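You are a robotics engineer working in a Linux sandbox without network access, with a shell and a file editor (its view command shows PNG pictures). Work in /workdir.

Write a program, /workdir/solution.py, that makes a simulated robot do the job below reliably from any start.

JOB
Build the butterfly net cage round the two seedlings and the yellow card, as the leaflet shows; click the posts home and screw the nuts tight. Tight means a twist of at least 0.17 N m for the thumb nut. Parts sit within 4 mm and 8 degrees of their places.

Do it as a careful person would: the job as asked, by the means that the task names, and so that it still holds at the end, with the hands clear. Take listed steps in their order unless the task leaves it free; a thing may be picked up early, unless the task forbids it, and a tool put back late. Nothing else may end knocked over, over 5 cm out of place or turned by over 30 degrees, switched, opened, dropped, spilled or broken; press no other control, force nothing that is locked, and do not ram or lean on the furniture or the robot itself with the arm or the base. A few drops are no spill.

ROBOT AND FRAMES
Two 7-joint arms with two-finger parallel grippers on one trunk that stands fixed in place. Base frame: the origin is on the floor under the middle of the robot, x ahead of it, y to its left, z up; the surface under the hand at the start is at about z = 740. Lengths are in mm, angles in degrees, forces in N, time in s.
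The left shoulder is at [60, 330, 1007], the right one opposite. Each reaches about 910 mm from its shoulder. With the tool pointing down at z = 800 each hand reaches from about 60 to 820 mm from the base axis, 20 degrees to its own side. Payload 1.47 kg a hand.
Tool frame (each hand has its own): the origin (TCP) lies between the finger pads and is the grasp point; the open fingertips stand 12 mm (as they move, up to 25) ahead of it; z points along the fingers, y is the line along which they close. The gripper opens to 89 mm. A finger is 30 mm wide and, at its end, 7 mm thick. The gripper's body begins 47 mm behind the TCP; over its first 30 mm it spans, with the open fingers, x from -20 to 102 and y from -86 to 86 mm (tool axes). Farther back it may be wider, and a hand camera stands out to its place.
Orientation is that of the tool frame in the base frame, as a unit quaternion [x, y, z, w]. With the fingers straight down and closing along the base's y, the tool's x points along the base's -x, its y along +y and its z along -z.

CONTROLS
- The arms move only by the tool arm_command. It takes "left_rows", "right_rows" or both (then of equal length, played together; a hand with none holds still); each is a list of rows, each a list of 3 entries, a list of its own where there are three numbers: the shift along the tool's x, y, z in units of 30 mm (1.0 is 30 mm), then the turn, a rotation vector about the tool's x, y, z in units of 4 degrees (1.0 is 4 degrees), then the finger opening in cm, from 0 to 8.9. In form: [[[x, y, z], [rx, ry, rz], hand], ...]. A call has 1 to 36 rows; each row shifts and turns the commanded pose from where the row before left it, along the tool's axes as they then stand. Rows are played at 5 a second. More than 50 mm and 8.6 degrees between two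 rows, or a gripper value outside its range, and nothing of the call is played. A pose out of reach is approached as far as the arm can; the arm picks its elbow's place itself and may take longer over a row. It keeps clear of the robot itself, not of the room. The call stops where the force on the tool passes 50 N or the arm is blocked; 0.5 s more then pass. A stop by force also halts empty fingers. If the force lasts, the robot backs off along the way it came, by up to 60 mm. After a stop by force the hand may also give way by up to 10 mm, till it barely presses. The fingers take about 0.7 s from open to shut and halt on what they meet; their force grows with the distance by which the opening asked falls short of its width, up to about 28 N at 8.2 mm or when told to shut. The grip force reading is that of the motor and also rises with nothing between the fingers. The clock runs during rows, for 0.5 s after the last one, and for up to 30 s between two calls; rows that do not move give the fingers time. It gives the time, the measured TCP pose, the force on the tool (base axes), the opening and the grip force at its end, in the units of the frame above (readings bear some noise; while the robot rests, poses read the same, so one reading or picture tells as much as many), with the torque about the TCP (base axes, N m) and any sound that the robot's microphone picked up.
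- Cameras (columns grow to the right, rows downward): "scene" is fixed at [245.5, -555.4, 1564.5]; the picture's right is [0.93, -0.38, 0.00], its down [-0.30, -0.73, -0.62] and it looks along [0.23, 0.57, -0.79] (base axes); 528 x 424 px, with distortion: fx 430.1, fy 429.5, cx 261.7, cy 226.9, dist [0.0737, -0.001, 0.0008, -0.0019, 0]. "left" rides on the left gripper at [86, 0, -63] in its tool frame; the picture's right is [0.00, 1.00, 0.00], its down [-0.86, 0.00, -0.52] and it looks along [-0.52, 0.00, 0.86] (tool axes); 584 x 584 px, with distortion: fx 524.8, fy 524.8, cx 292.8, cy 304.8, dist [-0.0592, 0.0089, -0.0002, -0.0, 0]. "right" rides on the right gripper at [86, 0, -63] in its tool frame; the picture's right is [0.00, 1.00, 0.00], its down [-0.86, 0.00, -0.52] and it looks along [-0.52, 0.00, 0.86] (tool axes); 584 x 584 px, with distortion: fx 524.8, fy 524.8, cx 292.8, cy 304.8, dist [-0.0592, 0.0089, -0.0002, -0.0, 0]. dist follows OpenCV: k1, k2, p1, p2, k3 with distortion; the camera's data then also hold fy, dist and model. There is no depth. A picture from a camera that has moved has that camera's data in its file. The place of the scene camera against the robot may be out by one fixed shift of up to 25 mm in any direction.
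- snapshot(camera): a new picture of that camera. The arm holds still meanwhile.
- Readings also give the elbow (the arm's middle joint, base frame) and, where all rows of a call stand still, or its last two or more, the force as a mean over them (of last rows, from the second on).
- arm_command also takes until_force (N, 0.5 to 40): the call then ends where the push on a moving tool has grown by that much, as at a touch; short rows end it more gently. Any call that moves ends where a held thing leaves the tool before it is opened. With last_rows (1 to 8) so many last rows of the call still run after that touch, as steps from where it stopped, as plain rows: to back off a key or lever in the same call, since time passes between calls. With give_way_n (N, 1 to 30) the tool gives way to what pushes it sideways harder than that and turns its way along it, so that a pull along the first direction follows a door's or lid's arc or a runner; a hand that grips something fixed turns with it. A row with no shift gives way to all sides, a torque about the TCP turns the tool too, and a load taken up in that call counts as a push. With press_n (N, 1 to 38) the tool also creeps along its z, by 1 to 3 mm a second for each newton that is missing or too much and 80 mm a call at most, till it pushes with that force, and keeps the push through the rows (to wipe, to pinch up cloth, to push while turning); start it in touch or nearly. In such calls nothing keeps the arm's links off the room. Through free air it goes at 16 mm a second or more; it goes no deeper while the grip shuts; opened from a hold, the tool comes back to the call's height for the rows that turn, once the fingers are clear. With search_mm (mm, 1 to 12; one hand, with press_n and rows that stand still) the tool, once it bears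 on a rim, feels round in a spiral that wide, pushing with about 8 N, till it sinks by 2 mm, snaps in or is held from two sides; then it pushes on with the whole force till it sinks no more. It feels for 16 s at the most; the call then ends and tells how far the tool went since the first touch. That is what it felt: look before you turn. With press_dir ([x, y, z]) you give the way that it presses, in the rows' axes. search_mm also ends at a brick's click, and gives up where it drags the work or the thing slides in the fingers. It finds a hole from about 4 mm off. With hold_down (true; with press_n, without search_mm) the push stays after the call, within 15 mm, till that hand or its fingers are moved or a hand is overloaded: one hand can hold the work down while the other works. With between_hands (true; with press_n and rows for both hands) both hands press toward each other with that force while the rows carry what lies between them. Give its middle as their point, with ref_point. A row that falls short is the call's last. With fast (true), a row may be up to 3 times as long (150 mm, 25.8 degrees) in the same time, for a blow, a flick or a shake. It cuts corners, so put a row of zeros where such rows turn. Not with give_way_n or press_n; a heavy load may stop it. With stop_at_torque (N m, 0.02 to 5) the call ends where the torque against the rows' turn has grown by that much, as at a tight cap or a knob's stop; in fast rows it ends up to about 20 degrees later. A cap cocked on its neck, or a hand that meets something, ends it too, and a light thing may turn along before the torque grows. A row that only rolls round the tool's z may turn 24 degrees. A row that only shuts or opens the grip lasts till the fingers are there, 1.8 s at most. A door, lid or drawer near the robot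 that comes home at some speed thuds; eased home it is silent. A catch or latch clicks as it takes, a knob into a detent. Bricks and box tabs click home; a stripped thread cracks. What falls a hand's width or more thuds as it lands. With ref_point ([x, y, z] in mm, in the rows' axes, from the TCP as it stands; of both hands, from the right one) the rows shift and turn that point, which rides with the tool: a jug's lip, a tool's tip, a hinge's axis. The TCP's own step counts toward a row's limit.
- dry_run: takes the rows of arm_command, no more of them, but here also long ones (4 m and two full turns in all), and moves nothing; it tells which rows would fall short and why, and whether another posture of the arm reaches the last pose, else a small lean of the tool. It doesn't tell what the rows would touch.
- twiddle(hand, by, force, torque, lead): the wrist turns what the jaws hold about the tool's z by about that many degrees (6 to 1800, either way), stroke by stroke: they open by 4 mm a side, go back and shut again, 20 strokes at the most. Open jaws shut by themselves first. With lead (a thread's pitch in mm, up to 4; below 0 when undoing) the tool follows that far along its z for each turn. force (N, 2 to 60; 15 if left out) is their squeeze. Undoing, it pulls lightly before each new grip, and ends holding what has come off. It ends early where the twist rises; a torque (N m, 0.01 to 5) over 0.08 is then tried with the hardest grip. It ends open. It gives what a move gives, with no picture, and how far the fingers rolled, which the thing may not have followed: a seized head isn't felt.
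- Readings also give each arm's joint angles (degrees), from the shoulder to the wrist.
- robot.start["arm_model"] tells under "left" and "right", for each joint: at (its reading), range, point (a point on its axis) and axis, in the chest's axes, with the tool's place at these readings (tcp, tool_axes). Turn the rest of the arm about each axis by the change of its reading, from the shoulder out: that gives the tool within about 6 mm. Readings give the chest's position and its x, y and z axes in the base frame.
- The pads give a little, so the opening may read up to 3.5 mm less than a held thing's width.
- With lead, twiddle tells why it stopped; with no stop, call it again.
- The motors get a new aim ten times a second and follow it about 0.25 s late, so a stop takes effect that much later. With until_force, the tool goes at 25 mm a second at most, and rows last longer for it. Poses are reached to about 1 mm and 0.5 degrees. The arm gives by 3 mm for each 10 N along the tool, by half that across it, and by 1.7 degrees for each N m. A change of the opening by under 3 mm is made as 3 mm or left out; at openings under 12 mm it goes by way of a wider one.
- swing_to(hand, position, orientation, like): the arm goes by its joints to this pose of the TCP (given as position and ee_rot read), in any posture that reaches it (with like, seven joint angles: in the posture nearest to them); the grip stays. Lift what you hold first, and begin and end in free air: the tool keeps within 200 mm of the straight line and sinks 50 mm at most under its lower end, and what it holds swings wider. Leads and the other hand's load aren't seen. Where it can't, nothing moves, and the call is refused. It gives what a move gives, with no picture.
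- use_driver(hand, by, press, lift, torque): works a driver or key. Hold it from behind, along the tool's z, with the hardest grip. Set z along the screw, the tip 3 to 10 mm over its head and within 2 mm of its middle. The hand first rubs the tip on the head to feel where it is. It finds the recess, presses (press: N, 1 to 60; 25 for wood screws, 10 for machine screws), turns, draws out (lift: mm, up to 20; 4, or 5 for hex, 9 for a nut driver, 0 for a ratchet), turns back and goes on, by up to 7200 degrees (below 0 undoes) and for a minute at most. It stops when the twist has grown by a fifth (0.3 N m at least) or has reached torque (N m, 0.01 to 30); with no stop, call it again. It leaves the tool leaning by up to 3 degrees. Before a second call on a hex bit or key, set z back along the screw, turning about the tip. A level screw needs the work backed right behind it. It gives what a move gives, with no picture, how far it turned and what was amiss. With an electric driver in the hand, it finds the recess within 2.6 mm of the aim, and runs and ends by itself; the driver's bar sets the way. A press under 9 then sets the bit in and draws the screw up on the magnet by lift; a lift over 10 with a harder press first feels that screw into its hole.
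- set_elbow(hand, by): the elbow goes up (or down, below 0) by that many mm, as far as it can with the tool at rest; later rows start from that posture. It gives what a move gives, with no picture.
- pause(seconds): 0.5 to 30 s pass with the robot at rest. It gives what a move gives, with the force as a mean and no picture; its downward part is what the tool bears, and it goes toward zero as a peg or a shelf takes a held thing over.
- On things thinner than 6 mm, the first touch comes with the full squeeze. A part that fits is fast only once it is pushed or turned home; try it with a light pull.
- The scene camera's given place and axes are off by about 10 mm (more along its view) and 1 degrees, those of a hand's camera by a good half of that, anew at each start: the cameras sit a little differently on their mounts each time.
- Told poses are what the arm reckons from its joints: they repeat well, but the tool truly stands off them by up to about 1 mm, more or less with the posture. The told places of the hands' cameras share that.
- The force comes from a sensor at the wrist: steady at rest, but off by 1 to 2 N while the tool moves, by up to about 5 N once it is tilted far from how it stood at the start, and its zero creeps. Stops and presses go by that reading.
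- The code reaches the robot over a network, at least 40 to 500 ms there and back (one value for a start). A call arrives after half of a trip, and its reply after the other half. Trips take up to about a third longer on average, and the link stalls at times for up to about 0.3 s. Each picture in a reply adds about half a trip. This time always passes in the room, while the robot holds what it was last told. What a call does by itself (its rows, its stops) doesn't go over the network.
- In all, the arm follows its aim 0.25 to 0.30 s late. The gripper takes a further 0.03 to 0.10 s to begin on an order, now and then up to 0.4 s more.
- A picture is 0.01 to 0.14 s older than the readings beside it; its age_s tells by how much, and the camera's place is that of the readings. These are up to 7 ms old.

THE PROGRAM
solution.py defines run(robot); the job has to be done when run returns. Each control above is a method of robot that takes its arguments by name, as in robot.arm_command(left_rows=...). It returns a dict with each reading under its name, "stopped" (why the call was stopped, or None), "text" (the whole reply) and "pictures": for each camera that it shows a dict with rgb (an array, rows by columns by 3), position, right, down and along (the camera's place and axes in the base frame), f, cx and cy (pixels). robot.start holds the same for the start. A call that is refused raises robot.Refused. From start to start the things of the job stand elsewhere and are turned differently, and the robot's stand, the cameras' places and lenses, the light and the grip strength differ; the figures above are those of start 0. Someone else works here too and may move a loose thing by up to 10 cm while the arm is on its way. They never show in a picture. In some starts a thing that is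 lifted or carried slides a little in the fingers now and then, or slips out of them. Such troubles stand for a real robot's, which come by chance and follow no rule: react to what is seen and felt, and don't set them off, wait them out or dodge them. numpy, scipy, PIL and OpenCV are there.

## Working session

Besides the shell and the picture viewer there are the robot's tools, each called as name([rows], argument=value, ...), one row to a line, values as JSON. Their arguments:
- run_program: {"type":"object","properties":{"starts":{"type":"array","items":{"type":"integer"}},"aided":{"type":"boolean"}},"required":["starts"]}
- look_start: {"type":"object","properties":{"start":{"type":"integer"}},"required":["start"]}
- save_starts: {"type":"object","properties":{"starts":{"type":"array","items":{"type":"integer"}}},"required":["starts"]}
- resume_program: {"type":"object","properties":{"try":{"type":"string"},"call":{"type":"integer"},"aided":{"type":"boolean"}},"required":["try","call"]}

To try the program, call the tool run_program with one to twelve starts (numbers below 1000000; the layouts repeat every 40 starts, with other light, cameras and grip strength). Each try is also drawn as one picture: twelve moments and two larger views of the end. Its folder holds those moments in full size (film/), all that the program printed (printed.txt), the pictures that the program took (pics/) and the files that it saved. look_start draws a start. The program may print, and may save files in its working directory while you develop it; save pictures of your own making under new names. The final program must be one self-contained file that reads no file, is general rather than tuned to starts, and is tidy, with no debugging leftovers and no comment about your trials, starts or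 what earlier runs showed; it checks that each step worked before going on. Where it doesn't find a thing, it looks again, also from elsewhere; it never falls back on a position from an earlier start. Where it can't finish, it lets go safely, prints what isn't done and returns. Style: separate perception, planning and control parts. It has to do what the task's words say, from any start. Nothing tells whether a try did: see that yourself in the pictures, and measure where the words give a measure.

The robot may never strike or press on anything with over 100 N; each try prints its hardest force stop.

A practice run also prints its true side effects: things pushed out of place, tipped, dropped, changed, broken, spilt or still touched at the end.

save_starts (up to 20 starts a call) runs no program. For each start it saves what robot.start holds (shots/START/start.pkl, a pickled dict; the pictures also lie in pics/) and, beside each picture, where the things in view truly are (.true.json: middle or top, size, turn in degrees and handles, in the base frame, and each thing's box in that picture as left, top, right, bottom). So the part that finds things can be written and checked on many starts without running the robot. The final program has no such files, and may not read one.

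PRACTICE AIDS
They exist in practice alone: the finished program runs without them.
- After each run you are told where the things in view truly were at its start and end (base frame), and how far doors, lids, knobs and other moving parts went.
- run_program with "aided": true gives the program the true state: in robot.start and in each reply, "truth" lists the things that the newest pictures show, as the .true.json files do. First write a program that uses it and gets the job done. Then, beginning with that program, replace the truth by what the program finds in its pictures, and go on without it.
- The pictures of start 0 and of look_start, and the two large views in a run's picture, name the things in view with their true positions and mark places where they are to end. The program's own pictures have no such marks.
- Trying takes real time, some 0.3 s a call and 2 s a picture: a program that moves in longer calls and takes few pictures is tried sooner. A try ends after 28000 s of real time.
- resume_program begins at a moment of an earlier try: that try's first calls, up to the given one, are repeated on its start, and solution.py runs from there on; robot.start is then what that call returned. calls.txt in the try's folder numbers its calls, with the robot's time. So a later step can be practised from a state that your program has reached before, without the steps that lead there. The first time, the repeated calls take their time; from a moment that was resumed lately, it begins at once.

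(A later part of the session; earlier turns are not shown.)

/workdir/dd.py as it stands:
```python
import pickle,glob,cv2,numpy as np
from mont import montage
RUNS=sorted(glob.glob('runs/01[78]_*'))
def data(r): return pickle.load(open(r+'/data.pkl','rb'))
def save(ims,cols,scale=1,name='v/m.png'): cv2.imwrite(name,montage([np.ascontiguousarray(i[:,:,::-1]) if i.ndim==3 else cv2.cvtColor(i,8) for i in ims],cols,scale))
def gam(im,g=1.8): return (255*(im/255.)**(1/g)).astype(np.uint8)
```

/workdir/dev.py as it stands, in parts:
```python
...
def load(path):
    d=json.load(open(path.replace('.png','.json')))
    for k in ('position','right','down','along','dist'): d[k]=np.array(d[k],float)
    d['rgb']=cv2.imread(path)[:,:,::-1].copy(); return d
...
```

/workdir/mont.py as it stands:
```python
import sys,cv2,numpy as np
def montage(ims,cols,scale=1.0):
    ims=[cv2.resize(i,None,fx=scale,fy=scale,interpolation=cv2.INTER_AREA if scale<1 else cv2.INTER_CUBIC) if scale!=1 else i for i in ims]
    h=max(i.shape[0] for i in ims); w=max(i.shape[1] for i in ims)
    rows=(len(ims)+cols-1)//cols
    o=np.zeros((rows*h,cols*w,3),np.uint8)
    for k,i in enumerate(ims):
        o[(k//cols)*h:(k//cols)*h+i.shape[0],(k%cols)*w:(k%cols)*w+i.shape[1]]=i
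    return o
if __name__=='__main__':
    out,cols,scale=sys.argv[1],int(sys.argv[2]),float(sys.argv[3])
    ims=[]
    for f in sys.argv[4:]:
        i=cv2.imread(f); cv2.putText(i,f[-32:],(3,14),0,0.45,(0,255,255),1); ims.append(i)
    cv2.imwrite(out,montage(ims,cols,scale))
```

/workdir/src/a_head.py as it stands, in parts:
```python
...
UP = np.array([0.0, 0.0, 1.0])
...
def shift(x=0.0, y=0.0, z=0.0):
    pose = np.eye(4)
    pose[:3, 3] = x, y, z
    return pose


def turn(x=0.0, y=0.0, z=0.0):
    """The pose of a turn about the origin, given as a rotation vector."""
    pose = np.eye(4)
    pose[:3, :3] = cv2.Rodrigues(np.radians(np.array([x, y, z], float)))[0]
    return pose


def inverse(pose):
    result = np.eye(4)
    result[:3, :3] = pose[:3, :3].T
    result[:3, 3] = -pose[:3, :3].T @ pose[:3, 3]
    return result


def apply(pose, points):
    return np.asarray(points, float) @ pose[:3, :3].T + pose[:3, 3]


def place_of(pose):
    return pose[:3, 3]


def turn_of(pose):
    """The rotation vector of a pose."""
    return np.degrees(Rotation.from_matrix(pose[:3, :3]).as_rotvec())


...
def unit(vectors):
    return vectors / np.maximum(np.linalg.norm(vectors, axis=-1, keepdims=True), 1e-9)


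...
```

View /workdir/v/m.png

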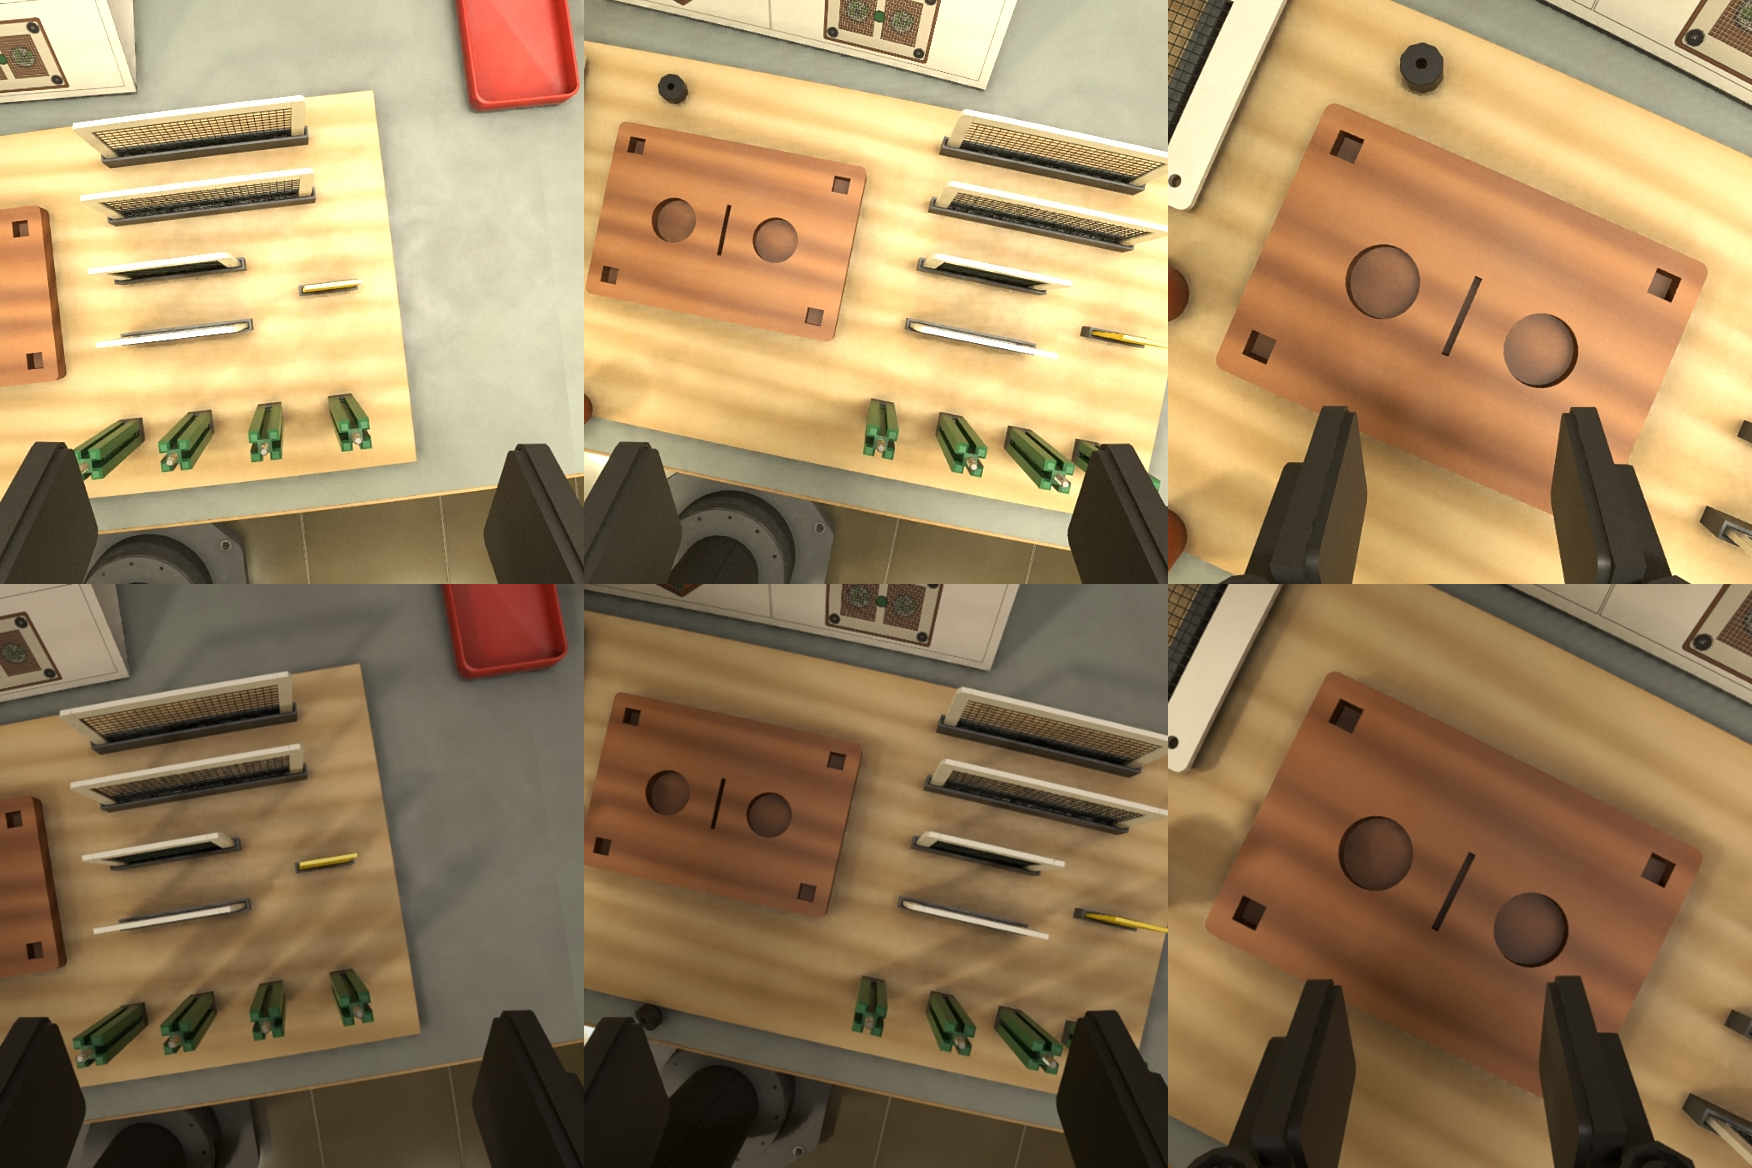

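```bash
cd /workdir; cat > src/b_kit.py <<'EOF'


# ======================================================================================
# The kit: shapes of the parts and their seats on the base
# ======================================================================================

def oblong(length, width, x=0.0, y=0.0):
    return np.array([[1, 1], [-1, 1], [-1, -1], [1, -1]]) * [length / 2, width / 2] + [x, y]


def circle(diameter, x=0.0, y=0.0, sides=20):
    angles = np.arange(sides) * 2 * np.pi / sides
    return np.column_stack([np.cos(angles), np.sin(angles)]) * diameter / 2 + [x, y]


def level(ring, z):
    return np.column_stack([ring, np.full(len(ring), float(z))])


class Shape:
    """Convex solids, which hide things, and edge points, which can be found in pictures.

    An edge point shows when just one of its two faces looks at the camera. Its tint names the
    mix of colours that is higher on the inner side of the edge.
    """

    def __init__(self, spacing=4.0):
        self.spacing = spacing
        self.solids = []
        self.edges = np.zeros((0, 5, 3))      # point, tangent, outward, first face, second face
        self.tints = np.zeros(0, dtype=object)
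        self.owners = np.zeros(0, dtype=int)

    def add_edge(self, start, end, outward, faces, tint, owner=-1, trim=1.0):
        start, end = np.asarray(start, float), np.asarray(end, float)
        length = np.linalg.norm(end - start)
        count = max(1, int(round(length / self.spacing)))
        trim = min(trim, length / 4)
        tangent = (end - start) / length
        steps = trim + (np.arange(count) + 0.5) / count * (length - 2 * trim)
        rows = [[start + step * tangent, tangent, outward, *faces] for step in steps]
        self.edges = np.concatenate([self.edges, np.array(rows, float)])
        self.tints = np.concatenate([self.tints, [tint] * count])
        self.owners = np.concatenate([self.owners, [owner] * count])

    def add_solid(self, ring, low, high, tint, top_ring=None, outline="sides top bottom"):
        """A prism or a frustum; outline says which of its edges are looked for."""
        bottom, top = level(ring, low), level(ring if top_ring is None else top_ring, high)
        sides = unit(np.cross(np.roll(bottom, -1, 0) - bottom, top - bottom))
        planes = np.vstack([np.column_stack([sides, -np.sum(sides * bottom, 1)]),
                            [0, 0, 1, -high], [0, 0, -1, low]])
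        owner = len(self.solids)
        self.solids.append((planes, tint, np.vstack([bottom, top])))
        for i, side in enumerate(sides):
            j = (i + 1) % len(sides)
            for name, start, end, other in (("sides", bottom[j], top[j], sides[j]),
                                            ("top", top[i], top[j], UP),
                                            ("bottom", bottom[i], bottom[j], -UP)):
                if name in outline:
                    self.add_edge(start, end, side + other, (side, other), tint, owner)
        return self

    def add_patch(self, ring, z, tint):
        """A hole or a spot of another colour on a level face."""
        points = level(ring, z)
        for start, end in zip(points, np.roll(points, -1, 0)):
            self.add_edge(start, end, unit(np.cross(end - start, UP)), (UP, -UP), tint)
        return self


CORNERS = [(x, y) for x in (-95.0, 95.0) for y in (-60.0, 60.0)]
BASE_HEIGHT, BOARD_HEIGHT = 18.0, 10.0
SINK = 13.0                       # depth of the slot and the recesses
PEG, POST_BODY, STUD = 11.5, 100.0, 15.5
PANEL_HEIGHT, ROOF_PLATE, NUT_HEIGHT = 99.0, 4.0, 15.0


def base_shape():
    """Origin in the middle of the top face, x along the long side."""
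    shape = Shape(4.0).add_solid(oblong(230, 160), -BASE_HEIGHT, 0, "dark", outline="")
    top = level(oblong(230, 160), 0)
    for start, end in zip(top, np.roll(top, -1, 0)):
        side = unit(np.cross(end - start, UP))
        shape.add_edge(start, end, side, (UP, side), "dark", 0, trim=10)
        shape.add_edge(start, end, side, (UP, 0.15 * UP - side), "light", 0, trim=10)
    shape.spacing = 3.0
    for x, y in CORNERS:
        shape.add_patch(oblong(14, 14, x, y), 0, "dark")
    for x in (-47, 47):
        shape.add_patch(circle(40, x, sides=36), 0, "dark")
    return shape.add_patch(oblong(4, 46), 0, "dark")
EOF
cat > src/c_edges.py <<'EOF'


# ======================================================================================
# Perception
# ======================================================================================

BASE_COLOUR = np.array([0.80, 0.66, 0.68])      # colours are scaled so that bare board is white
TINTS = {                                       # weights of red, green, blue
    "dark": (-0.33, -0.55, -0.12),
    "light": (0.33, 0.55, 0.12),
    "green": (-0.9, 0.15, 0.0),
    "clay": (1.0, -1.2, 0.0),
    "white": (-0.45, 0.2, 0.7),
    "yellow": (0.0, 0.8, -0.8),
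}
EDGE_SLOPE = 0.012                              # the weakest change of tint per pixel at an edge


class Eye:
    """What is known of one hand's camera: its true place on the hand and its colour cast."""

    def __init__(self, picture, tool):
        self.told_mount = inverse(tool) @ told_camera(picture)
        self.mount = self.told_mount
        self.white = np.array([190.0, 150.0, 96.0])


def told_camera(picture):
    pose = shift(*picture["position"])
    axes = np.column_stack([picture["right"], picture["down"], picture["along"]])
    pose[:3, :3] = Rotation.from_matrix(axes).as_matrix()
    return pose


class View:
    """One picture of a hand's camera."""

    def __init__(self, picture, eye, opening):
        self.eye, self.opening = eye, opening
        self.rgb = np.asarray(picture["rgb"], np.uint8)
        self.tool = told_camera(picture) @ inverse(eye.told_mount)
        self.focal = np.array([picture["f"], picture.get("fy", picture["f"])])
        self.centre = np.array([picture["cx"], picture["cy"]])
        self.lens = np.array(picture.get("dist", np.zeros(5)), float)
        self.size = np.array(self.rgb.shape[1::-1])
        self._kept = {}

    @property
    def camera(self):
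        return self.tool @ self.eye.mount

    def pixels(self, points):
        """Where points in the camera's frame lie in the picture (far off, if out of sight)."""
        depth = np.maximum(points[..., 2], 1e-3)
        x, y = np.clip(points[..., 0] / depth, -1.2, 1.2), np.clip(points[..., 1] / depth, -1.2, 1.2)
        k1, k2, p1, p2, k3 = self.lens
        square = x * x + y * y
        scale = 1 + square * (k1 + square * (k2 + square * k3))
        bent = np.stack([x * scale + 2 * p1 * x * y + p2 * (square + 2 * x * x),
                         y * scale + 2 * p2 * x * y + p1 * (square + 2 * y * y)], -1)
        return bent * self.focal + self.centre

    def project(self, points):
        return self.pixels(apply(inverse(self.camera), points))

    def shows(self, pixels, border=4):
        return np.all((pixels >= border) & (pixels <= self.size - 1 - border), -1)

    def _keep(self, key, make):
        key = (key, *self.eye.white)
        if key not in self._kept:
            self._kept[key] = make()
        return self._kept[key]

    def colours(self):
        return self.rgb.astype(np.float32) / self.eye.white.astype(np.float32)

    def tinted(self, tint):
        return self._keep(tint, lambda: self.colours() @ np.float32(TINTS[tint]))


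def sample(image, pixels, outside=0.0):
    """The image's values at an array of pixel positions."""
    flat = np.asarray(pixels, np.float32).reshape(-1, 2)
    padded = np.zeros((-(-len(flat) // 1024) * 1024 or 1024, 2), np.float32)
    padded[:len(flat)] = flat
    values = cv2.remap(image, padded.reshape(-1, 1024, 2), None, cv2.INTER_LINEAR, borderValue=outside)
    return values.reshape(-1, *image.shape[2:])[:len(flat)].reshape(*pixels.shape[:-1], *image.shape[2:])


def crosses(planes, points, eye, grow, behind):
    """Which sight lines from the eye to the points (or on behind them) meet a convex solid."""
    at_point = points @ planes[:, :3].T + planes[:, 3] - grow
    change = planes[:, :3] @ eye + planes[:, 3] - grow - at_point
    meet = -at_point / np.where(np.abs(change) < 1e-9, 1e-9, change)
    enter = np.where(change <= -1e-9, meet, -np.inf).max(1)
    leave = np.where(change > -1e-9, meet, np.inf).min(1)
    return np.maximum(enter, -2.0 if behind else 0.0) < np.minimum(leave, 1.0)


def showing_edges(view, shape, seen_at, others):
    """Indices of a shape's edge points that a view shows; poses are in the camera's frame."""
    eye = place_of(inverse(seen_at))
    points = shape.edges[:, 0]
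    facing = np.einsum("nkj,nj->nk", shape.edges[:, 3:], eye - points) > 0
    index = np.flatnonzero((facing[:, 0] != facing[:, 1]) & view.shows(view.pixels(apply(seen_at, points))))
    for number, (planes, tint, _) in enumerate(shape.solids):
        owners = shape.owners[index]
        hidden = crosses(planes, points[index], eye, -0.2, False) & (owners != number)
        blends = crosses(planes, points[index], eye, 0.5, True) & (shape.tints[index] == tint)
        index = index[~(hidden | (blends & (owners != number) & (owners >= 0)))]
    for other, other_at in others:
        local, other_eye = apply(inverse(other_at) @ seen_at, points), place_of(inverse(other_at))
        for planes, _, _ in other.solids:
            index = index[~crosses(planes, local[index] + unit(other_eye - local[index]) * 3, other_eye, 1.0, False)]
    return index


class Trace:
    """The edge points of one shape in one view, and the edges found near them."""

    def __init__(self, view, shape, seen_at, others=()):
        index = showing_edges(view, shape, seen_at, others)
        self.view, self.points, self.tints = view, shape.edges[index, 0], shape.tints[index]
        self.pixels = self.project(seen_at)
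        along, outward = (view.pixels(apply(seen_at, self.points + 0.1 * shape.edges[index, k])) - self.pixels
                          for k in (1, 2))
        self.along = unit(along)
        across = self.along[:, ::-1] * [1, -1]
        self.across = across * np.sign(np.sum(across * outward, 1))[:, None]
        self.found = self.strength = None

    def project(self, seen_at):
        return self.view.pixels(apply(seen_at, self.points))

    def tint_at(self, pixels):
        """Each edge point's own tint at pixel positions that are listed point by point."""
        values = np.zeros(pixels.shape[:-1], np.float32)
        for tint in set(self.tints):
            values[self.tints == tint] = sample(self.view.tinted(tint), pixels[self.tints == tint])
        return values

    def search(self, reach):
        """Find the edge across each point, within so many pixels."""
        steps = np.arange(-reach - 3, reach + 3.1, 0.5)
        line = self.pixels[:, None, :] + steps[:, None] * self.across[:, None, :]
        profile = np.mean([self.tint_at(line + k * self.along[:, None, :]) for k in (-1, 0, 1)], 0)
        fall = -2 * ndimage.gaussian_filter1d(profile, 1.5, axis=1, order=1, mode="nearest")
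        middle, before, after = fall[:, 1:-1], fall[:, :-2], fall[:, 2:]
        peaks = (middle >= before) & (middle > after) & (np.abs(steps[1:-1]) <= reach)
        best = np.argmax(np.where(peaks, middle, 0) * np.exp(-(steps[1:-1] / reach) ** 2), 1)
        peaks, middle, before, after = (v[np.arange(len(best)), best] for v in (peaks, middle, before, after))
        offset = steps[best + 1] + 0.25 * (after - before) / np.maximum(2 * middle - before - after, 1e-9)
        self.found = self.pixels + np.where(peaks, offset, 0)[:, None] * self.across
        self.strength = np.where(peaks, middle, 0)
        return self

    def misses(self, seen_at):
        return np.sum((self.found - self.project(seen_at)) * self.across, 1)


def nudge(values):
    """A small pose from three shifts and three turns."""
    return shift(*values[:3]) @ turn(*values[3:])


def adjust(pairs, seen_at, spread, start=None, reaches=(4, 3, 2, 2)):
    """Fit unknowns so that shapes lie on the edges in their views.

    pairs lists (view, shape, other shapes); seen_at gives the shapes' poses in their cameras for
    values of the unknowns, which are expected within spread of 0. Returns the values, the traces
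    and each edge point's remaining miss in pixels (large where no edge was found).
    """
    spread = np.asarray(spread, float)
    free = np.flatnonzero(spread)
    values = np.zeros(len(spread)) if start is None else np.array(start, float)

    def misses(at):
        return np.concatenate([trace.misses(pose) for trace, pose in zip(traces, seen_at(at))])

    for reach in reaches:
        traces = [Trace(view, shape, pose, others).search(reach)
                  for (view, shape, others), pose in zip(pairs, seen_at(values))]
        trust = np.clip(np.concatenate([trace.strength for trace in traces]) / EDGE_SLOPE - 1, 0, 2) / 2
        miss = misses(values)
        slopes = np.column_stack([(miss - misses(values + 0.02 * np.eye(len(spread))[k])) / 0.02 for k in free])
        step = np.zeros(len(free))
        for width in (reach, reach / 2, reach / 4, reach / 4):
            weight = trust / (1 + ((miss - slopes @ step) / width) ** 2) ** 2
            step = np.linalg.solve(slopes.T @ (slopes * weight[:, None]) + np.diag(spread[free] ** -2),
                                   slopes.T @ (weight * miss) - values[free] * spread[free] ** -2)
        values[free] += step
    return values, traces, np.where(trust > 0, misses(values), 99.0)
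EOF
cat > pl.py <<'EOF'
import pickle,glob,sys
src=''.join(open('src/'+f).read() for f in sorted(__import__('os').listdir('src')) if f[1]=='_')
exec(compile(src,'built','exec'))
from dd import *
np.set_printoptions(precision=2,suppress=True,linewidth=200)
def views(d):
    eyes={}
    for v in d['views']:
        if v['hand'] not in eyes: eyes[v['hand']]=Eye(v['pic'],v['tool'])
    out=[]
    for v in d['views']:
        w=View(v['pic'],eyes[v['hand']],v['opening']); w.tag=v['tag']; w.hand=v['hand']; out.append(w)
    return out
def draw(view,traces,miss=None,scale=2,crop=None,g=1.3):
    im=cv2.resize(gam(view.rgb,g),None,fx=scale,fy=scale,interpolation=cv2.INTER_CUBIC)
    for t in traces:
        m=np.abs(np.sum((t.found-t.pixels)*t.across,1))+99*(t.strength<EDGE_SLOPE)
        for p,e in zip(t.pixels,m): cv2.circle(im,tuple(np.int32(((p+.5)*scale-.5)*16)),int(16*1.2),(0,255,255) if e<1 else (255,0,255),-1,cv2.LINE_AA,4)
    if crop:
        c=np.clip(np.vstack([t.pixels for t in traces if len(t.pixels)] or [[292,292]]).mean(0),crop,584-crop); x,y=np.int32(c*scale); r=int(crop*scale); im=im[y-r:y+r,x-r:x+r]
    return im
EOF
cat > t1.py <<'EOF'
from pl import *
S=base_shape()
for r in ['runs/017_start69']:
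    d=data(r); V=views(d); B=shift(*d['base'])@turn(z=90)
    ims=[]
    for v in V:
        if v.tag in('cal','xcal'):
            x,tr,m=adjust([(v,S,())],lambda x:[inverse(v.camera)@B@nudge(x)],[20,20,20,3,3,3],reaches=(24,16,10,6,4,3,2,2))
            print(v.hand,v.tag,x,len(m),(np.abs(m)<1).mean().round(2),np.std(m[np.abs(m)<1]).round(2))
            ims.append(draw(v,tr,scale=1.5))
    save([ims[1],ims[6]],2)
for s in range(0,40,8):
    st=pickle.load(open(f'shots/{s}/start.pkl','rb'))
    for h in ('left','right'):
        T=shift(*st[h+'_position']); T[:3,:3]=Rotation.from_quat(st[h+'_ee_rot']).as_matrix(); p=st['pictures'][h]; M=Eye(p,T).mount; print(M[:3,3],turn_of(M),p['f'],p['cx'],p['cy'],p['dist'])
EOF
python3 t1.py
```

```text
right cal [ 2.18  0.64  2.01  0.05 -0.5   0.05] 380 0.94 0.28
right cal [ 1.3   0.73  1.99  0.12 -0.4   0.08] 380 0.9 0.37
right cal [ 1.11  1.03  2.08  0.21 -0.33 -0.06] 380 0.76 0.39
right xcal [ 0.37 -1.74  2.27 -0.41  0.11  0.02] 380 0.91 0.35
right xcal [-1.21  1.02  1.94  0.51  0.3   0.07] 380 0.89 0.37
right xcal [-1.06 -1.94  1.55 -0.46  0.26 -0.21] 340 0.89 0.36
right xcal [ 1.86 -0.72  1.89 -0.03 -0.38 -0.17] 380 0.85 0.34
right xcal [-0.14  1.78  2.13  0.52  0.19 -0.16] 380 0.83 0.35
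right xcal [ 1.27  1.98  1.97 -0.16 -0.25  0.19] 322 0.89 0.36
left cal [-5.07  1.27 17.71  0.06  0.11  0.33] 380 0.94 0.28
left cal [-4.28  1.01 17.59  0.07  0.19  0.32] 380 0.92 0.39
left cal [-7.51  1.99 16.4   0.14  0.13  0.34] 380 0.81 0.4
left xcal [ 1.51  4.41 17.66  0.13 -0.03  0.35] 380 0.9 0.36
left xcal [-0.47 -4.01 17.5  -0.1   0.04  0.33] 380 0.94 0.37
left xcal [-2.68 11.34 14.    0.06  0.19  0.34] 380 0.91 0.35
left xcal [-9.69 -5.71 14.16  0.09  0.07  0.34] 322 0.83 0.38
left xcal [ 8.53 -6.62 14.34  0.03 -0.08  0.35] 340 0.88 0.39
left xcal [ 0.02  7.29 17.4  -0.04  0.16  0.36] 322 0.83 0.36
[ 85.8  -0.4 -63.6] [-24.33 -24.3   87.57] 524.8 292.8 304.8 [-0.06  0.01 -0.   -0.    0.  ]
[ 86.5   -0.33 -62.8 ] [-24.38 -24.39  87.61] 524.8 292.8 304.8 [-0.06  0.01 -0.   -0.    0.  ]
[ 86.2    0.63 -63.6 ] [-24.53 -24.43  87.52] 524.8 292.8 304.8 [-0.06  0.01 -0.   -0.    0.  ]
[ 85.53   0.03 -62.73] [-24.58 -24.5   87.56] 524.8 292.8 304.8 [-0.06  0.01 -0.   -0.    0.  ]
[ 86.43  -0.57 -63.43] [-24.45 -24.35  87.56] 524.8 292.8 304.8 [-0.06  0.01 -0.   -0.    0.  ]
[ 86.6   0.4 -62.9] [-24.35 -24.43  87.62] 524.8 292.8 304.8 [-0.06  0.01 -0.   -0.    0.  ]
[ 85.4   0.2 -63.9] [-24.48 -24.33  87.59] 524.8 292.8 304.8 [-0.06  0.01 -0.   -0.    0.  ]
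[ 86.3  -0.9 -62.6] [-24.53 -24.29  87.57] 524.8 292.8 304.8 [-0.06  0.01 -0.   -0.    0.  ]
[ 86.5    0.17 -63.7 ] [-24.34 -24.44  87.7 ] 524.8 292.8 304.8 [-0.06  0.01 -0.   -0.    0.  ]
[ 86.1   0.9 -62.7] [-24.28 -24.53  87.65] 524.8 292.8 304.8 [-0.06  0.01 -0.   -0.    0.  ]
```

View /workdir/v/m.png

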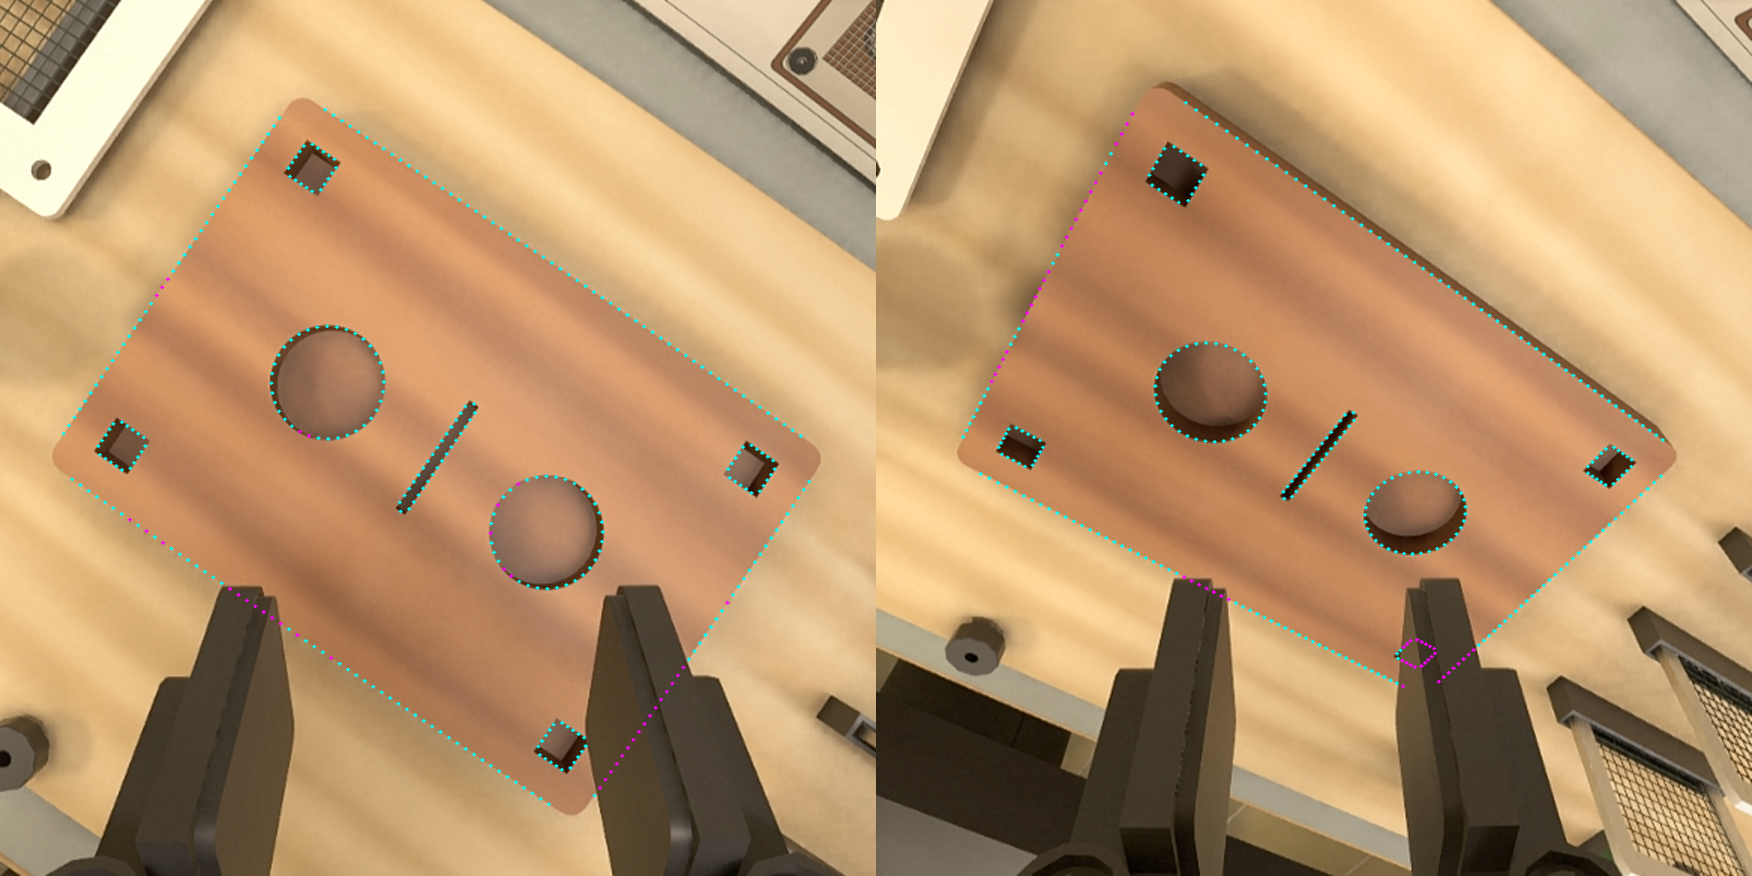

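```bash
cd /workdir; cat > t1.py <<'EOF'
from pl import *
for r in RUNS[:4]:
    d=data(r)
    for h in ('left','right'):
        M=[Eye(v['pic'],v['tool']).mount for v in d['views'] if v['hand']==h]
        P=np.array([m[:3,3] for m in M]); Q=np.array([turn_of(m) for m in M]); print(r,h,P.mean(0),P.std(0),Q.mean(0),Q.std(0))
EOF
python3 t1.py
```

```text
runs/017_start69 left [ 86.19   0.17 -63.69] [0.31 0.28 0.13] [-24.45 -24.38  87.58] [0.04 0.06 0.05]
runs/017_start69 right [ 86.13  -0.34 -62.73] [0.39 0.48 0.17] [-24.45 -24.4   87.58] [0.06 0.05 0.04]
runs/018_start48 left [ 86.18   0.03 -63.61] [0.34 0.26 0.15] [-24.41 -24.41  87.59] [0.07 0.05 0.03]
runs/018_start48 right [ 86.32  -0.11 -62.91] [0.38 0.36 0.15] [-24.37 -24.41  87.62] [0.05 0.04 0.04]
runs/018_start49 left [ 86.21   0.29 -63.79] [0.25 0.24 0.24] [-24.39 -24.43  87.45] [0.06 0.06 0.05]
runs/018_start49 right [ 86.3   -0.72 -62.64] [0.23 0.19 0.16] [-24.35 -24.42  87.47] [0.03 0.03 0.04]
runs/018_start50 left [ 86.4    0.32 -63.76] [0.31 0.22 0.2 ] [-24.48 -24.41  87.52] [0.05 0.07 0.05]
runs/018_start50 right [ 85.65  -0.58 -62.96] [0.29 0.24 0.22] [-24.48 -24.47  87.56] [0.03 0.05 0.03]
```

```bash
cd /workdir; cat > t1.py <<'EOF'
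from pl import *
S=base_shape()
def cal(V,B,sig=0.7,rs=0.05):
    n=len(V)
    def at(x): return [inverse(v.tool@nudge(x[12+6*i:18+6*i])@v.eye.told_mount@nudge(x[:6]))@B@nudge(x[6:12]) for i,v in enumerate(V)]
    sp=[10,10,20,1,1,1,10,10,10,0.05,0.05,2]
    x,tr,m=adjust([(v,S,()) for v in V],at,sp+[0]*6*n,reaches=(24,16,10,6))
    return adjust([(v,S,()) for v in V],at,sp+[sig,sig,sig,rs,rs,rs]*n,start=x,reaches=(4,3,2))+(at,)
if __name__=='__main__':
  res={}
  for r in RUNS:
    d=data(r)
    if d['base'][0]>520: continue
    for h in ('left','right'):
        for mode in (0,1):
            V=views(d); B=shift(*d['base'])@turn(z=90)
            for v,w in zip(V,d['views']):
                if mode: v.tool[:3,3]=w['tool'][:3,3]
            V=[v for v in V if v.hand==h and v.tag in('cal','xcal')]
            x,tr,m,at=cal(V,B)
            e=x[12:].reshape(-1,6)
            print(r[-2:],h[0],mode,x[:6],x[6:12],'rms',np.sqrt((e**2).mean(0)))
        for t,T in zip(tr,at(x)):
            mm=t.misses(T)*apply(T,t.points)[:,2]/524.8; P=np.abs(t.points); ok=(np.abs(mm)<1)&(t.strength>2*EDGE_SLOPE)
            for k,s in dict(ex=(P[:,0]>114)&(t.tints=='dark'),ey=(P[:,1]>79)&(t.tints=='dark'),lx=(P[:,0]>114)&(t.tints!='dark'),ly=(P[:,1]>79)&(t.tints!='dark'),so=(P[:,0]==102),si=(P[:,0]==88),syo=P[:,1]==67,syi=P[:,1]==53,ro=(P[:,0]>60)&(P[:,0]<68)&(P[:,1]<25),ri=(P[:,0]>20)&(P[:,0]<34)&(P[:,1]<25),ry=(P[:,1]>17)&(P[:,1]<21)&(P[:,0]>20)&(P[:,0]<70),sw=P[:,0]==2,sl=P[:,1]==23).items(): res.setdefault(k,[]).extend(mm[s&ok])
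  print({k:(round(float(np.mean(v)),2),round(float(np.std(v)),2)) for k,v in res.items()})
EOF
time python3 t1.py
```

```text
69 l 0 [-3.38  1.37 17.32 -0.09 -0.11  0.22] [-0.23  0.35  0.33  0.01  0.03  0.11] rms [0.12 0.11 0.16 0.01 0.   0.  ]
69 l 1 [-3.85  1.37 17.48 -0.09 -0.11  0.22] [ 0.02 -0.03  0.09  0.01  0.03  0.12] rms [0.18 0.09 0.16 0.01 0.   0.  ]
69 r 0 [-0.4  -1.18  2.6  -0.24  0.38  0.13] [-0.01 -0.16 -0.47 -0.01  0.04 -0.08] rms [0.11 0.25 0.11 0.01 0.01 0.01]
69 r 1 [-0.08 -1.06  2.06 -0.25  0.39  0.12] [-0.65 -0.3  -0.16 -0.    0.04 -0.07] rms [0.13 0.23 0.18 0.01 0.01 0.01]
48 l 0 [ 2.52  6.72 -8.25 -0.37  0.48  0.18] [-0.02  0.87  0.18  0.01 -0.01  0.22] rms [0.09 0.1  0.1  0.   0.   0.  ]
48 l 1 [ 2.08  5.89 -7.96 -0.36  0.48  0.17] [ 0.1   0.42 -0.37  0.01 -0.01  0.23] rms [0.08 0.07 0.13 0.   0.   0.  ]
48 r 0 [-4.45  0.18  4.52 -0.88 -0.13  0.19] [ 1.12 -0.24 -0.12 -0.   -0.03 -0.05] rms [0.16 0.11 0.15 0.01 0.01 0.01]
48 r 1 [-4.06  0.45  4.05 -0.87 -0.12  0.17] [ 0.53 -0.24  0.17 -0.   -0.03 -0.03] rms [0.16 0.13 0.14 0.01 0.   0.01]
66 l 0 [  1.18  -0.52 -10.04   0.22   0.17  -0.08] [ 0.88 -0.3   0.12  0.01 -0.01  0.28] rms [0.11 0.13 0.12 0.01 0.   0.01]
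66 l 1 [ 1.81 -0.21 -9.5   0.21  0.16 -0.06] [ 0.51  0.07 -0.46  0.01 -0.01  0.26] rms [0.16 0.11 0.14 0.   0.   0.01]
66 r 0 [ 0.95  2.96 -6.3   0.01  0.1  -0.12] [ 0.42 -1.5   0.9  -0.03 -0.05  0.11] rms [0.27 0.15 0.18 0.01 0.01 0.01]
66 r 1 [ 0.16  2.58 -6.17  0.    0.07 -0.09] [ 0.96 -1.18  0.75 -0.03 -0.05  0.07] rms [0.29 0.1  0.16 0.01 0.01 0.01]
70 l 0 [ 2.26 -3.15 -5.98  0.6   0.68  0.19] [ 0.23 -0.46  0.53 -0.   -0.02  0.15] rms [0.07 0.12 0.17 0.   0.   0.01]
70 l 1 [ 2.83 -2.88 -5.37  0.6   0.66  0.23] [ 0.23 -0.1  -0.21 -0.   -0.02  0.11] rms [0.07 0.09 0.14 0.   0.01 0.01]
70 r 0 [ 2.05  3.15  6.05 -0.38 -0.05  0.68] [ 0.47 -0.   -0.26 -0.02 -0.04  0.06] rms [0.2  0.11 0.25 0.01 0.01 0.01]
70 r 1 [ 1.88  2.85  5.49 -0.38 -0.06  0.68] [ 0.85 -0.32  0.22 -0.01 -0.03  0.06] rms [0.22 0.16 0.21 0.01 0.01 0.01]
78 l 0 [  1.7   -2.   -14.96   0.01  -0.23  -0.18] [ 0.28  0.95 -0.02  0.02  0.02  0.11] rms [0.12 0.2  0.22 0.01 0.   0.  ]
78 l 1 [  2.02  -2.47 -14.39   0.02  -0.22  -0.2 ] [ 0.22  0.51 -0.55  0.02  0.02  0.13] rms [0.12 0.23 0.23 0.01 0.   0.  ]
78 r 0 [ 3.43  2.45  0.68 -0.4   0.1   0.45] [ 0.   -0.29 -0.56 -0.01  0.05 -0.02] rms [0.23 0.24 0.21 0.01 0.01 0.01]
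78 r 1 [ 3.78  3.18  0.43 -0.4   0.11  0.45] [-0.46  0.12 -0.29 -0.01  0.05 -0.01] rms [0.22 0.23 0.27 0.01 0.01 0.01]
{'ex': (-0.04, 0.13), 'ey': (-0.0, 0.13), 'lx': (-0.01, 0.07), 'ly': (-0.0, 0.05), 'so': (0.15, 0.1), 'si': (0.3, 0.13), 'syo': (0.18, 0.12), 'syi': (0.28, 0.13), 'ro': (0.3, 0.1), 'ri': (0.41, 0.09), 'ry': (0.38, 0.12), 'sw': (-0.09, 0.11), 'sl': (0.01, 0.12)}
real	0m7.206s
user	0m12.009s
sys	0m0.108s
```

```bash
cd /workdir; python3 - <<'EOF'
s=open('src/b_kit.py').read()
s=s.replace("oblong(14, 14, x, y)","oblong(14.4, 14.4, x, y)").replace("circle(40, x, sides=36)","circle(40.7, x, sides=36)").replace("oblong(4, 46)","oblong(3.9, 46)")
open('src/b_kit.py','w').write(s)
s=open('src/c_edges.py').read()
s=s.replace('''    def __init__(self, picture, eye, opening):''','''    def __init__(self, picture, eye, position, opening):''').replace('''        self.focal =''','''        self.tool[:3, 3] = position
        self.focal =''')
open('src/c_edges.py','w').write(s)
s=open('pl.py').read().replace("eyes[v['hand']],v['opening']","eyes[v['hand']],v['tool'][:3,3],v['opening']"); open('pl.py','w').write(s)
EOF
cat > t2.py <<'EOF'
from t1 import *
from scipy.optimize import least_squares
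allv=[]
for r in RUNS:
    d=data(r)
    if d['base'][0]>520: continue
    W=views(d); B=shift(*d['base'])@turn(z=90)
    for h in ('left','right'):
        V=[v for v in W if v.hand==h and v.tag in('cal','xcal')]
        x,tr,m,at=cal(V,B); V[0].eye.mount=V[0].eye.told_mount@nudge(x[:6]); allv+=[v for v in V if v.opening<70]
        for v in V: v.name=r[-2:]+h[0]
def adv(w): return np.sqrt(55**2-(w/2-9)**2)-29.6
def fing(p,w):
    xt,zt,yp,xb,xs,zs,yk,xd,xp,k=p; S=Shape(1.0); dz=(adv(w)-adv(0))*k
    for s in (1,-1):
        P=lambda x,y,z:[x,s*(w/2+y),z+dz]
        S.add_edge(P(xt,2.0,zt),P(xt,yp-.3,zt),[0,0,1],(UP,-UP),'dark',trim=.5)
        S.add_edge(P(xp,yp,17),P(xb,yp,3),[0,s,0],(UP,-UP),'dark')
        S.add_edge(P(xs,yp+1.5,zs),P(xs,yk-1,zs),[0,0,1],(UP,-UP),'dark',trim=.5)
        S.add_edge(P(xd,yk,-4),P(xd,yk,-20),[0,s,0],(UP,-UP),'dark')
    return S
p=np.array([15.5,20,6,16,14,0,12,14,16,1.])
for reach in (14,10,6,4,3,2,2):
    T=[(v,Trace(v,fing(p,v.opening),inverse(v.eye.mount)).search(reach),showing_edges(v,fing(p,v.opening),inverse(v.eye.mount),())) for v in allv]
    S0={}
    def res(q,split=False):
        o=[];c={}
        for v,t,ix in T:
            w=round(v.opening,1)
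            if w not in c: c[w]=fing(q,w).edges[:,0]
            if len(c[w])<=ix.max(): o.append(np.zeros(len(ix))); continue
            o.append(np.sum((t.found-v.pixels(apply(inverse(v.eye.mount),c[w][ix])))*t.across,1)*(t.strength>.04))
        return o if split else np.concatenate(o)
    J=np.column_stack([(res(p+1e-3*e)-res(p))/1e-3 for e in np.eye(len(p))]); r0=res(p); dp=np.zeros(len(p))
    for _ in range(5):
        w=1/(1+((r0+J@dp)/(reach/3))**2)**2; dp=-np.linalg.solve(J.T@(J*w[:,None])+np.eye(len(p))*1,J.T@(w*r0))
    p=p+dp; print(reach,p,np.median(np.abs(r0)))
for (v,t,ix),o in list(zip(T,res(p,True)))[::3]: print(v.name,v.opening,np.median(np.abs(o)).round(2),end=' | ')
save([draw(v,[t],scale=3)[1080:,300:1500] for v,t,ix in T[:4]],2,0.75)
EOF
python3 t2.py
```

```text
14 [14.64 22.22  6.   17.47 13.16  2.22 12.   13.38 17.28  0.76] 3.8655276298522994
10 [15.73 22.13  6.64 16.45 14.31  3.21 12.   12.79 16.45  0.98] 1.5390260200947647
6 [15.64 22.22  6.82 16.17 15.13  2.78 12.93 10.28 16.02  0.98] 0.6698851957917152
4 [15.54 22.34  6.88 16.02 15.07  2.98 13.23  9.39 15.93  0.99] 0.47272049821914064
3 [15.48 22.41  6.9  16.   14.72  3.35 13.36  9.1  15.87  0.99] 0.3158439397811917
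2 [15.37 22.55  6.92 16.02 14.83  3.23 13.32  9.18 15.84  0.99] 0.2018106132745167
2 [15.31 22.63  6.92 16.02 14.89  3.12 13.31  9.2  15.84  0.99] 0.19749926030633508
69l 45.2 0.65 | 69l 65.3 1.04 | 69l 25.1 0.69 | 69r 0.0 0.0 | 69r 25.1 0.16 | 69r 65.3 0.44 | 48l 65.2 0.35 | 48l 25.2 0.16 | 48r 45.2 0.3 | 48r 65.2 0.4 | 48r 25.2 0.3 | 66l 0.0 0.0 | 66l 25.2 0.13 | 66l 65.1 0.15 | 66r 65.1 0.64 | 66r 25.2 0.82 | 70l 45.1 0.28 | 70l 65.3 0.18 | 70l 25.3 0.2 | 70r 0.0 0.0 | 70r 25.3 0.13 | 70r 65.3 0.13 | 78l 65.2 0.33 | 78l 25.2 0.33 | 78r 44.8 0.36 | 78r 65.2 0.23 | 78r 25.2 0.0 | 
```

View /workdir/v/m.png

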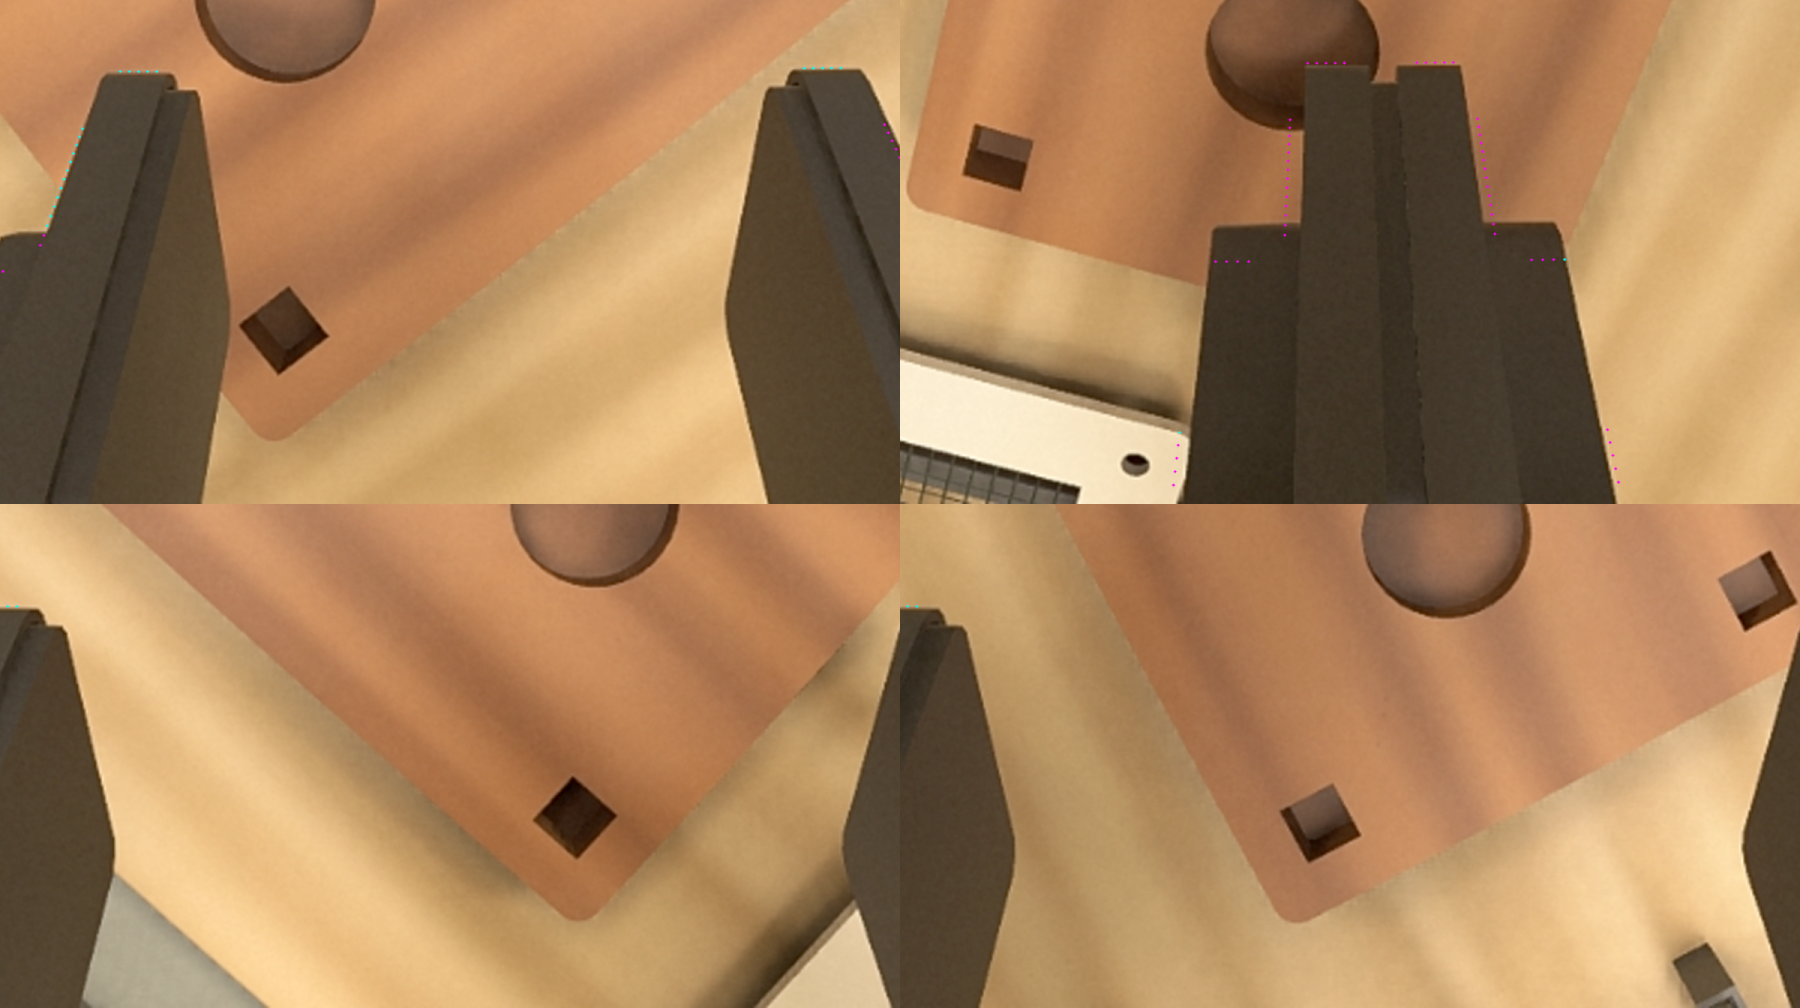

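```bash
cd /workdir; sed -i 's/if v.opening<70\]/if 5<v.opening<70]/; s/^p=np.array(.*/p=np.array([15.3,22.6,6.9,16,13.5,6.8,13.9,13,15.9,1.])/; s/for reach in (14,10,6,4,3,2,2)/for reach in (8,6,4,3,2,2,2)/; s/P(xp,yp,17),P(xb,yp,3)/P(xp,yp,18),P(xb,yp,7)/; s/P(xd,yk,-4),P(xd,yk,-20)/P(xd,yk,3),P(xd,yk,-15)/; s/^save(.*/save([draw(v,[t],scale=3)[1080:] for v,t,ix in T[0:4:3]],1,0.75)/' t2.py; python3 t2.py
```

```text
8 [15.56 22.38  6.94 15.82  9.   11.66 13.9  12.65 15.79  1.  ] 0.33987961709500425
6 [15.78 22.07  6.93 15.86  7.11 13.74 14.   12.46 15.83  0.98] 0.2008586674928688
4 [15.74 22.11  6.9  15.93  6.64 14.24 14.07 12.25 15.88  0.98] 0.11513875424861365
3 [15.64 22.23  6.9  15.97  6.46 14.43 14.26 11.85 15.9   0.98] 0.087427444756042
2 [15.52 22.37  6.9  15.98  6.35 14.55 14.29 11.84 15.89  0.98] 0.05293320491909605
2 [15.49 22.41  6.91 15.99  6.33 14.56 14.28 11.91 15.89  0.98] 0.05414265580474613
2 [15.47 22.44  6.91 15.99  6.33 14.56 14.24 11.99 15.89  0.99] 0.05751183442769107
69l 45.2 0.47 | 69l 25.1 0.51 | 69l 65.3 0.89 | 69r 65.3 0.36 | 69r 25.1 0.09 | 48l 65.2 0.05 | 48l 25.2 0.0 | 48r 45.2 0.01 | 48r 25.2 0.19 | 48r 65.2 0.16 | 66l 65.1 0.0 | 66l 25.2 0.01 | 66r 65.1 0.0 | 66r 25.2 0.48 | 70l 45.1 0.03 | 70l 25.3 0.09 | 70l 65.3 0.02 | 70r 65.3 0.11 | 70r 25.3 0.02 | 78l 65.2 0.0 | 78l 25.2 0.21 | 78r 44.8 0.0 | 78r 25.2 0.0 | 78r 65.2 0.0 | 
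```

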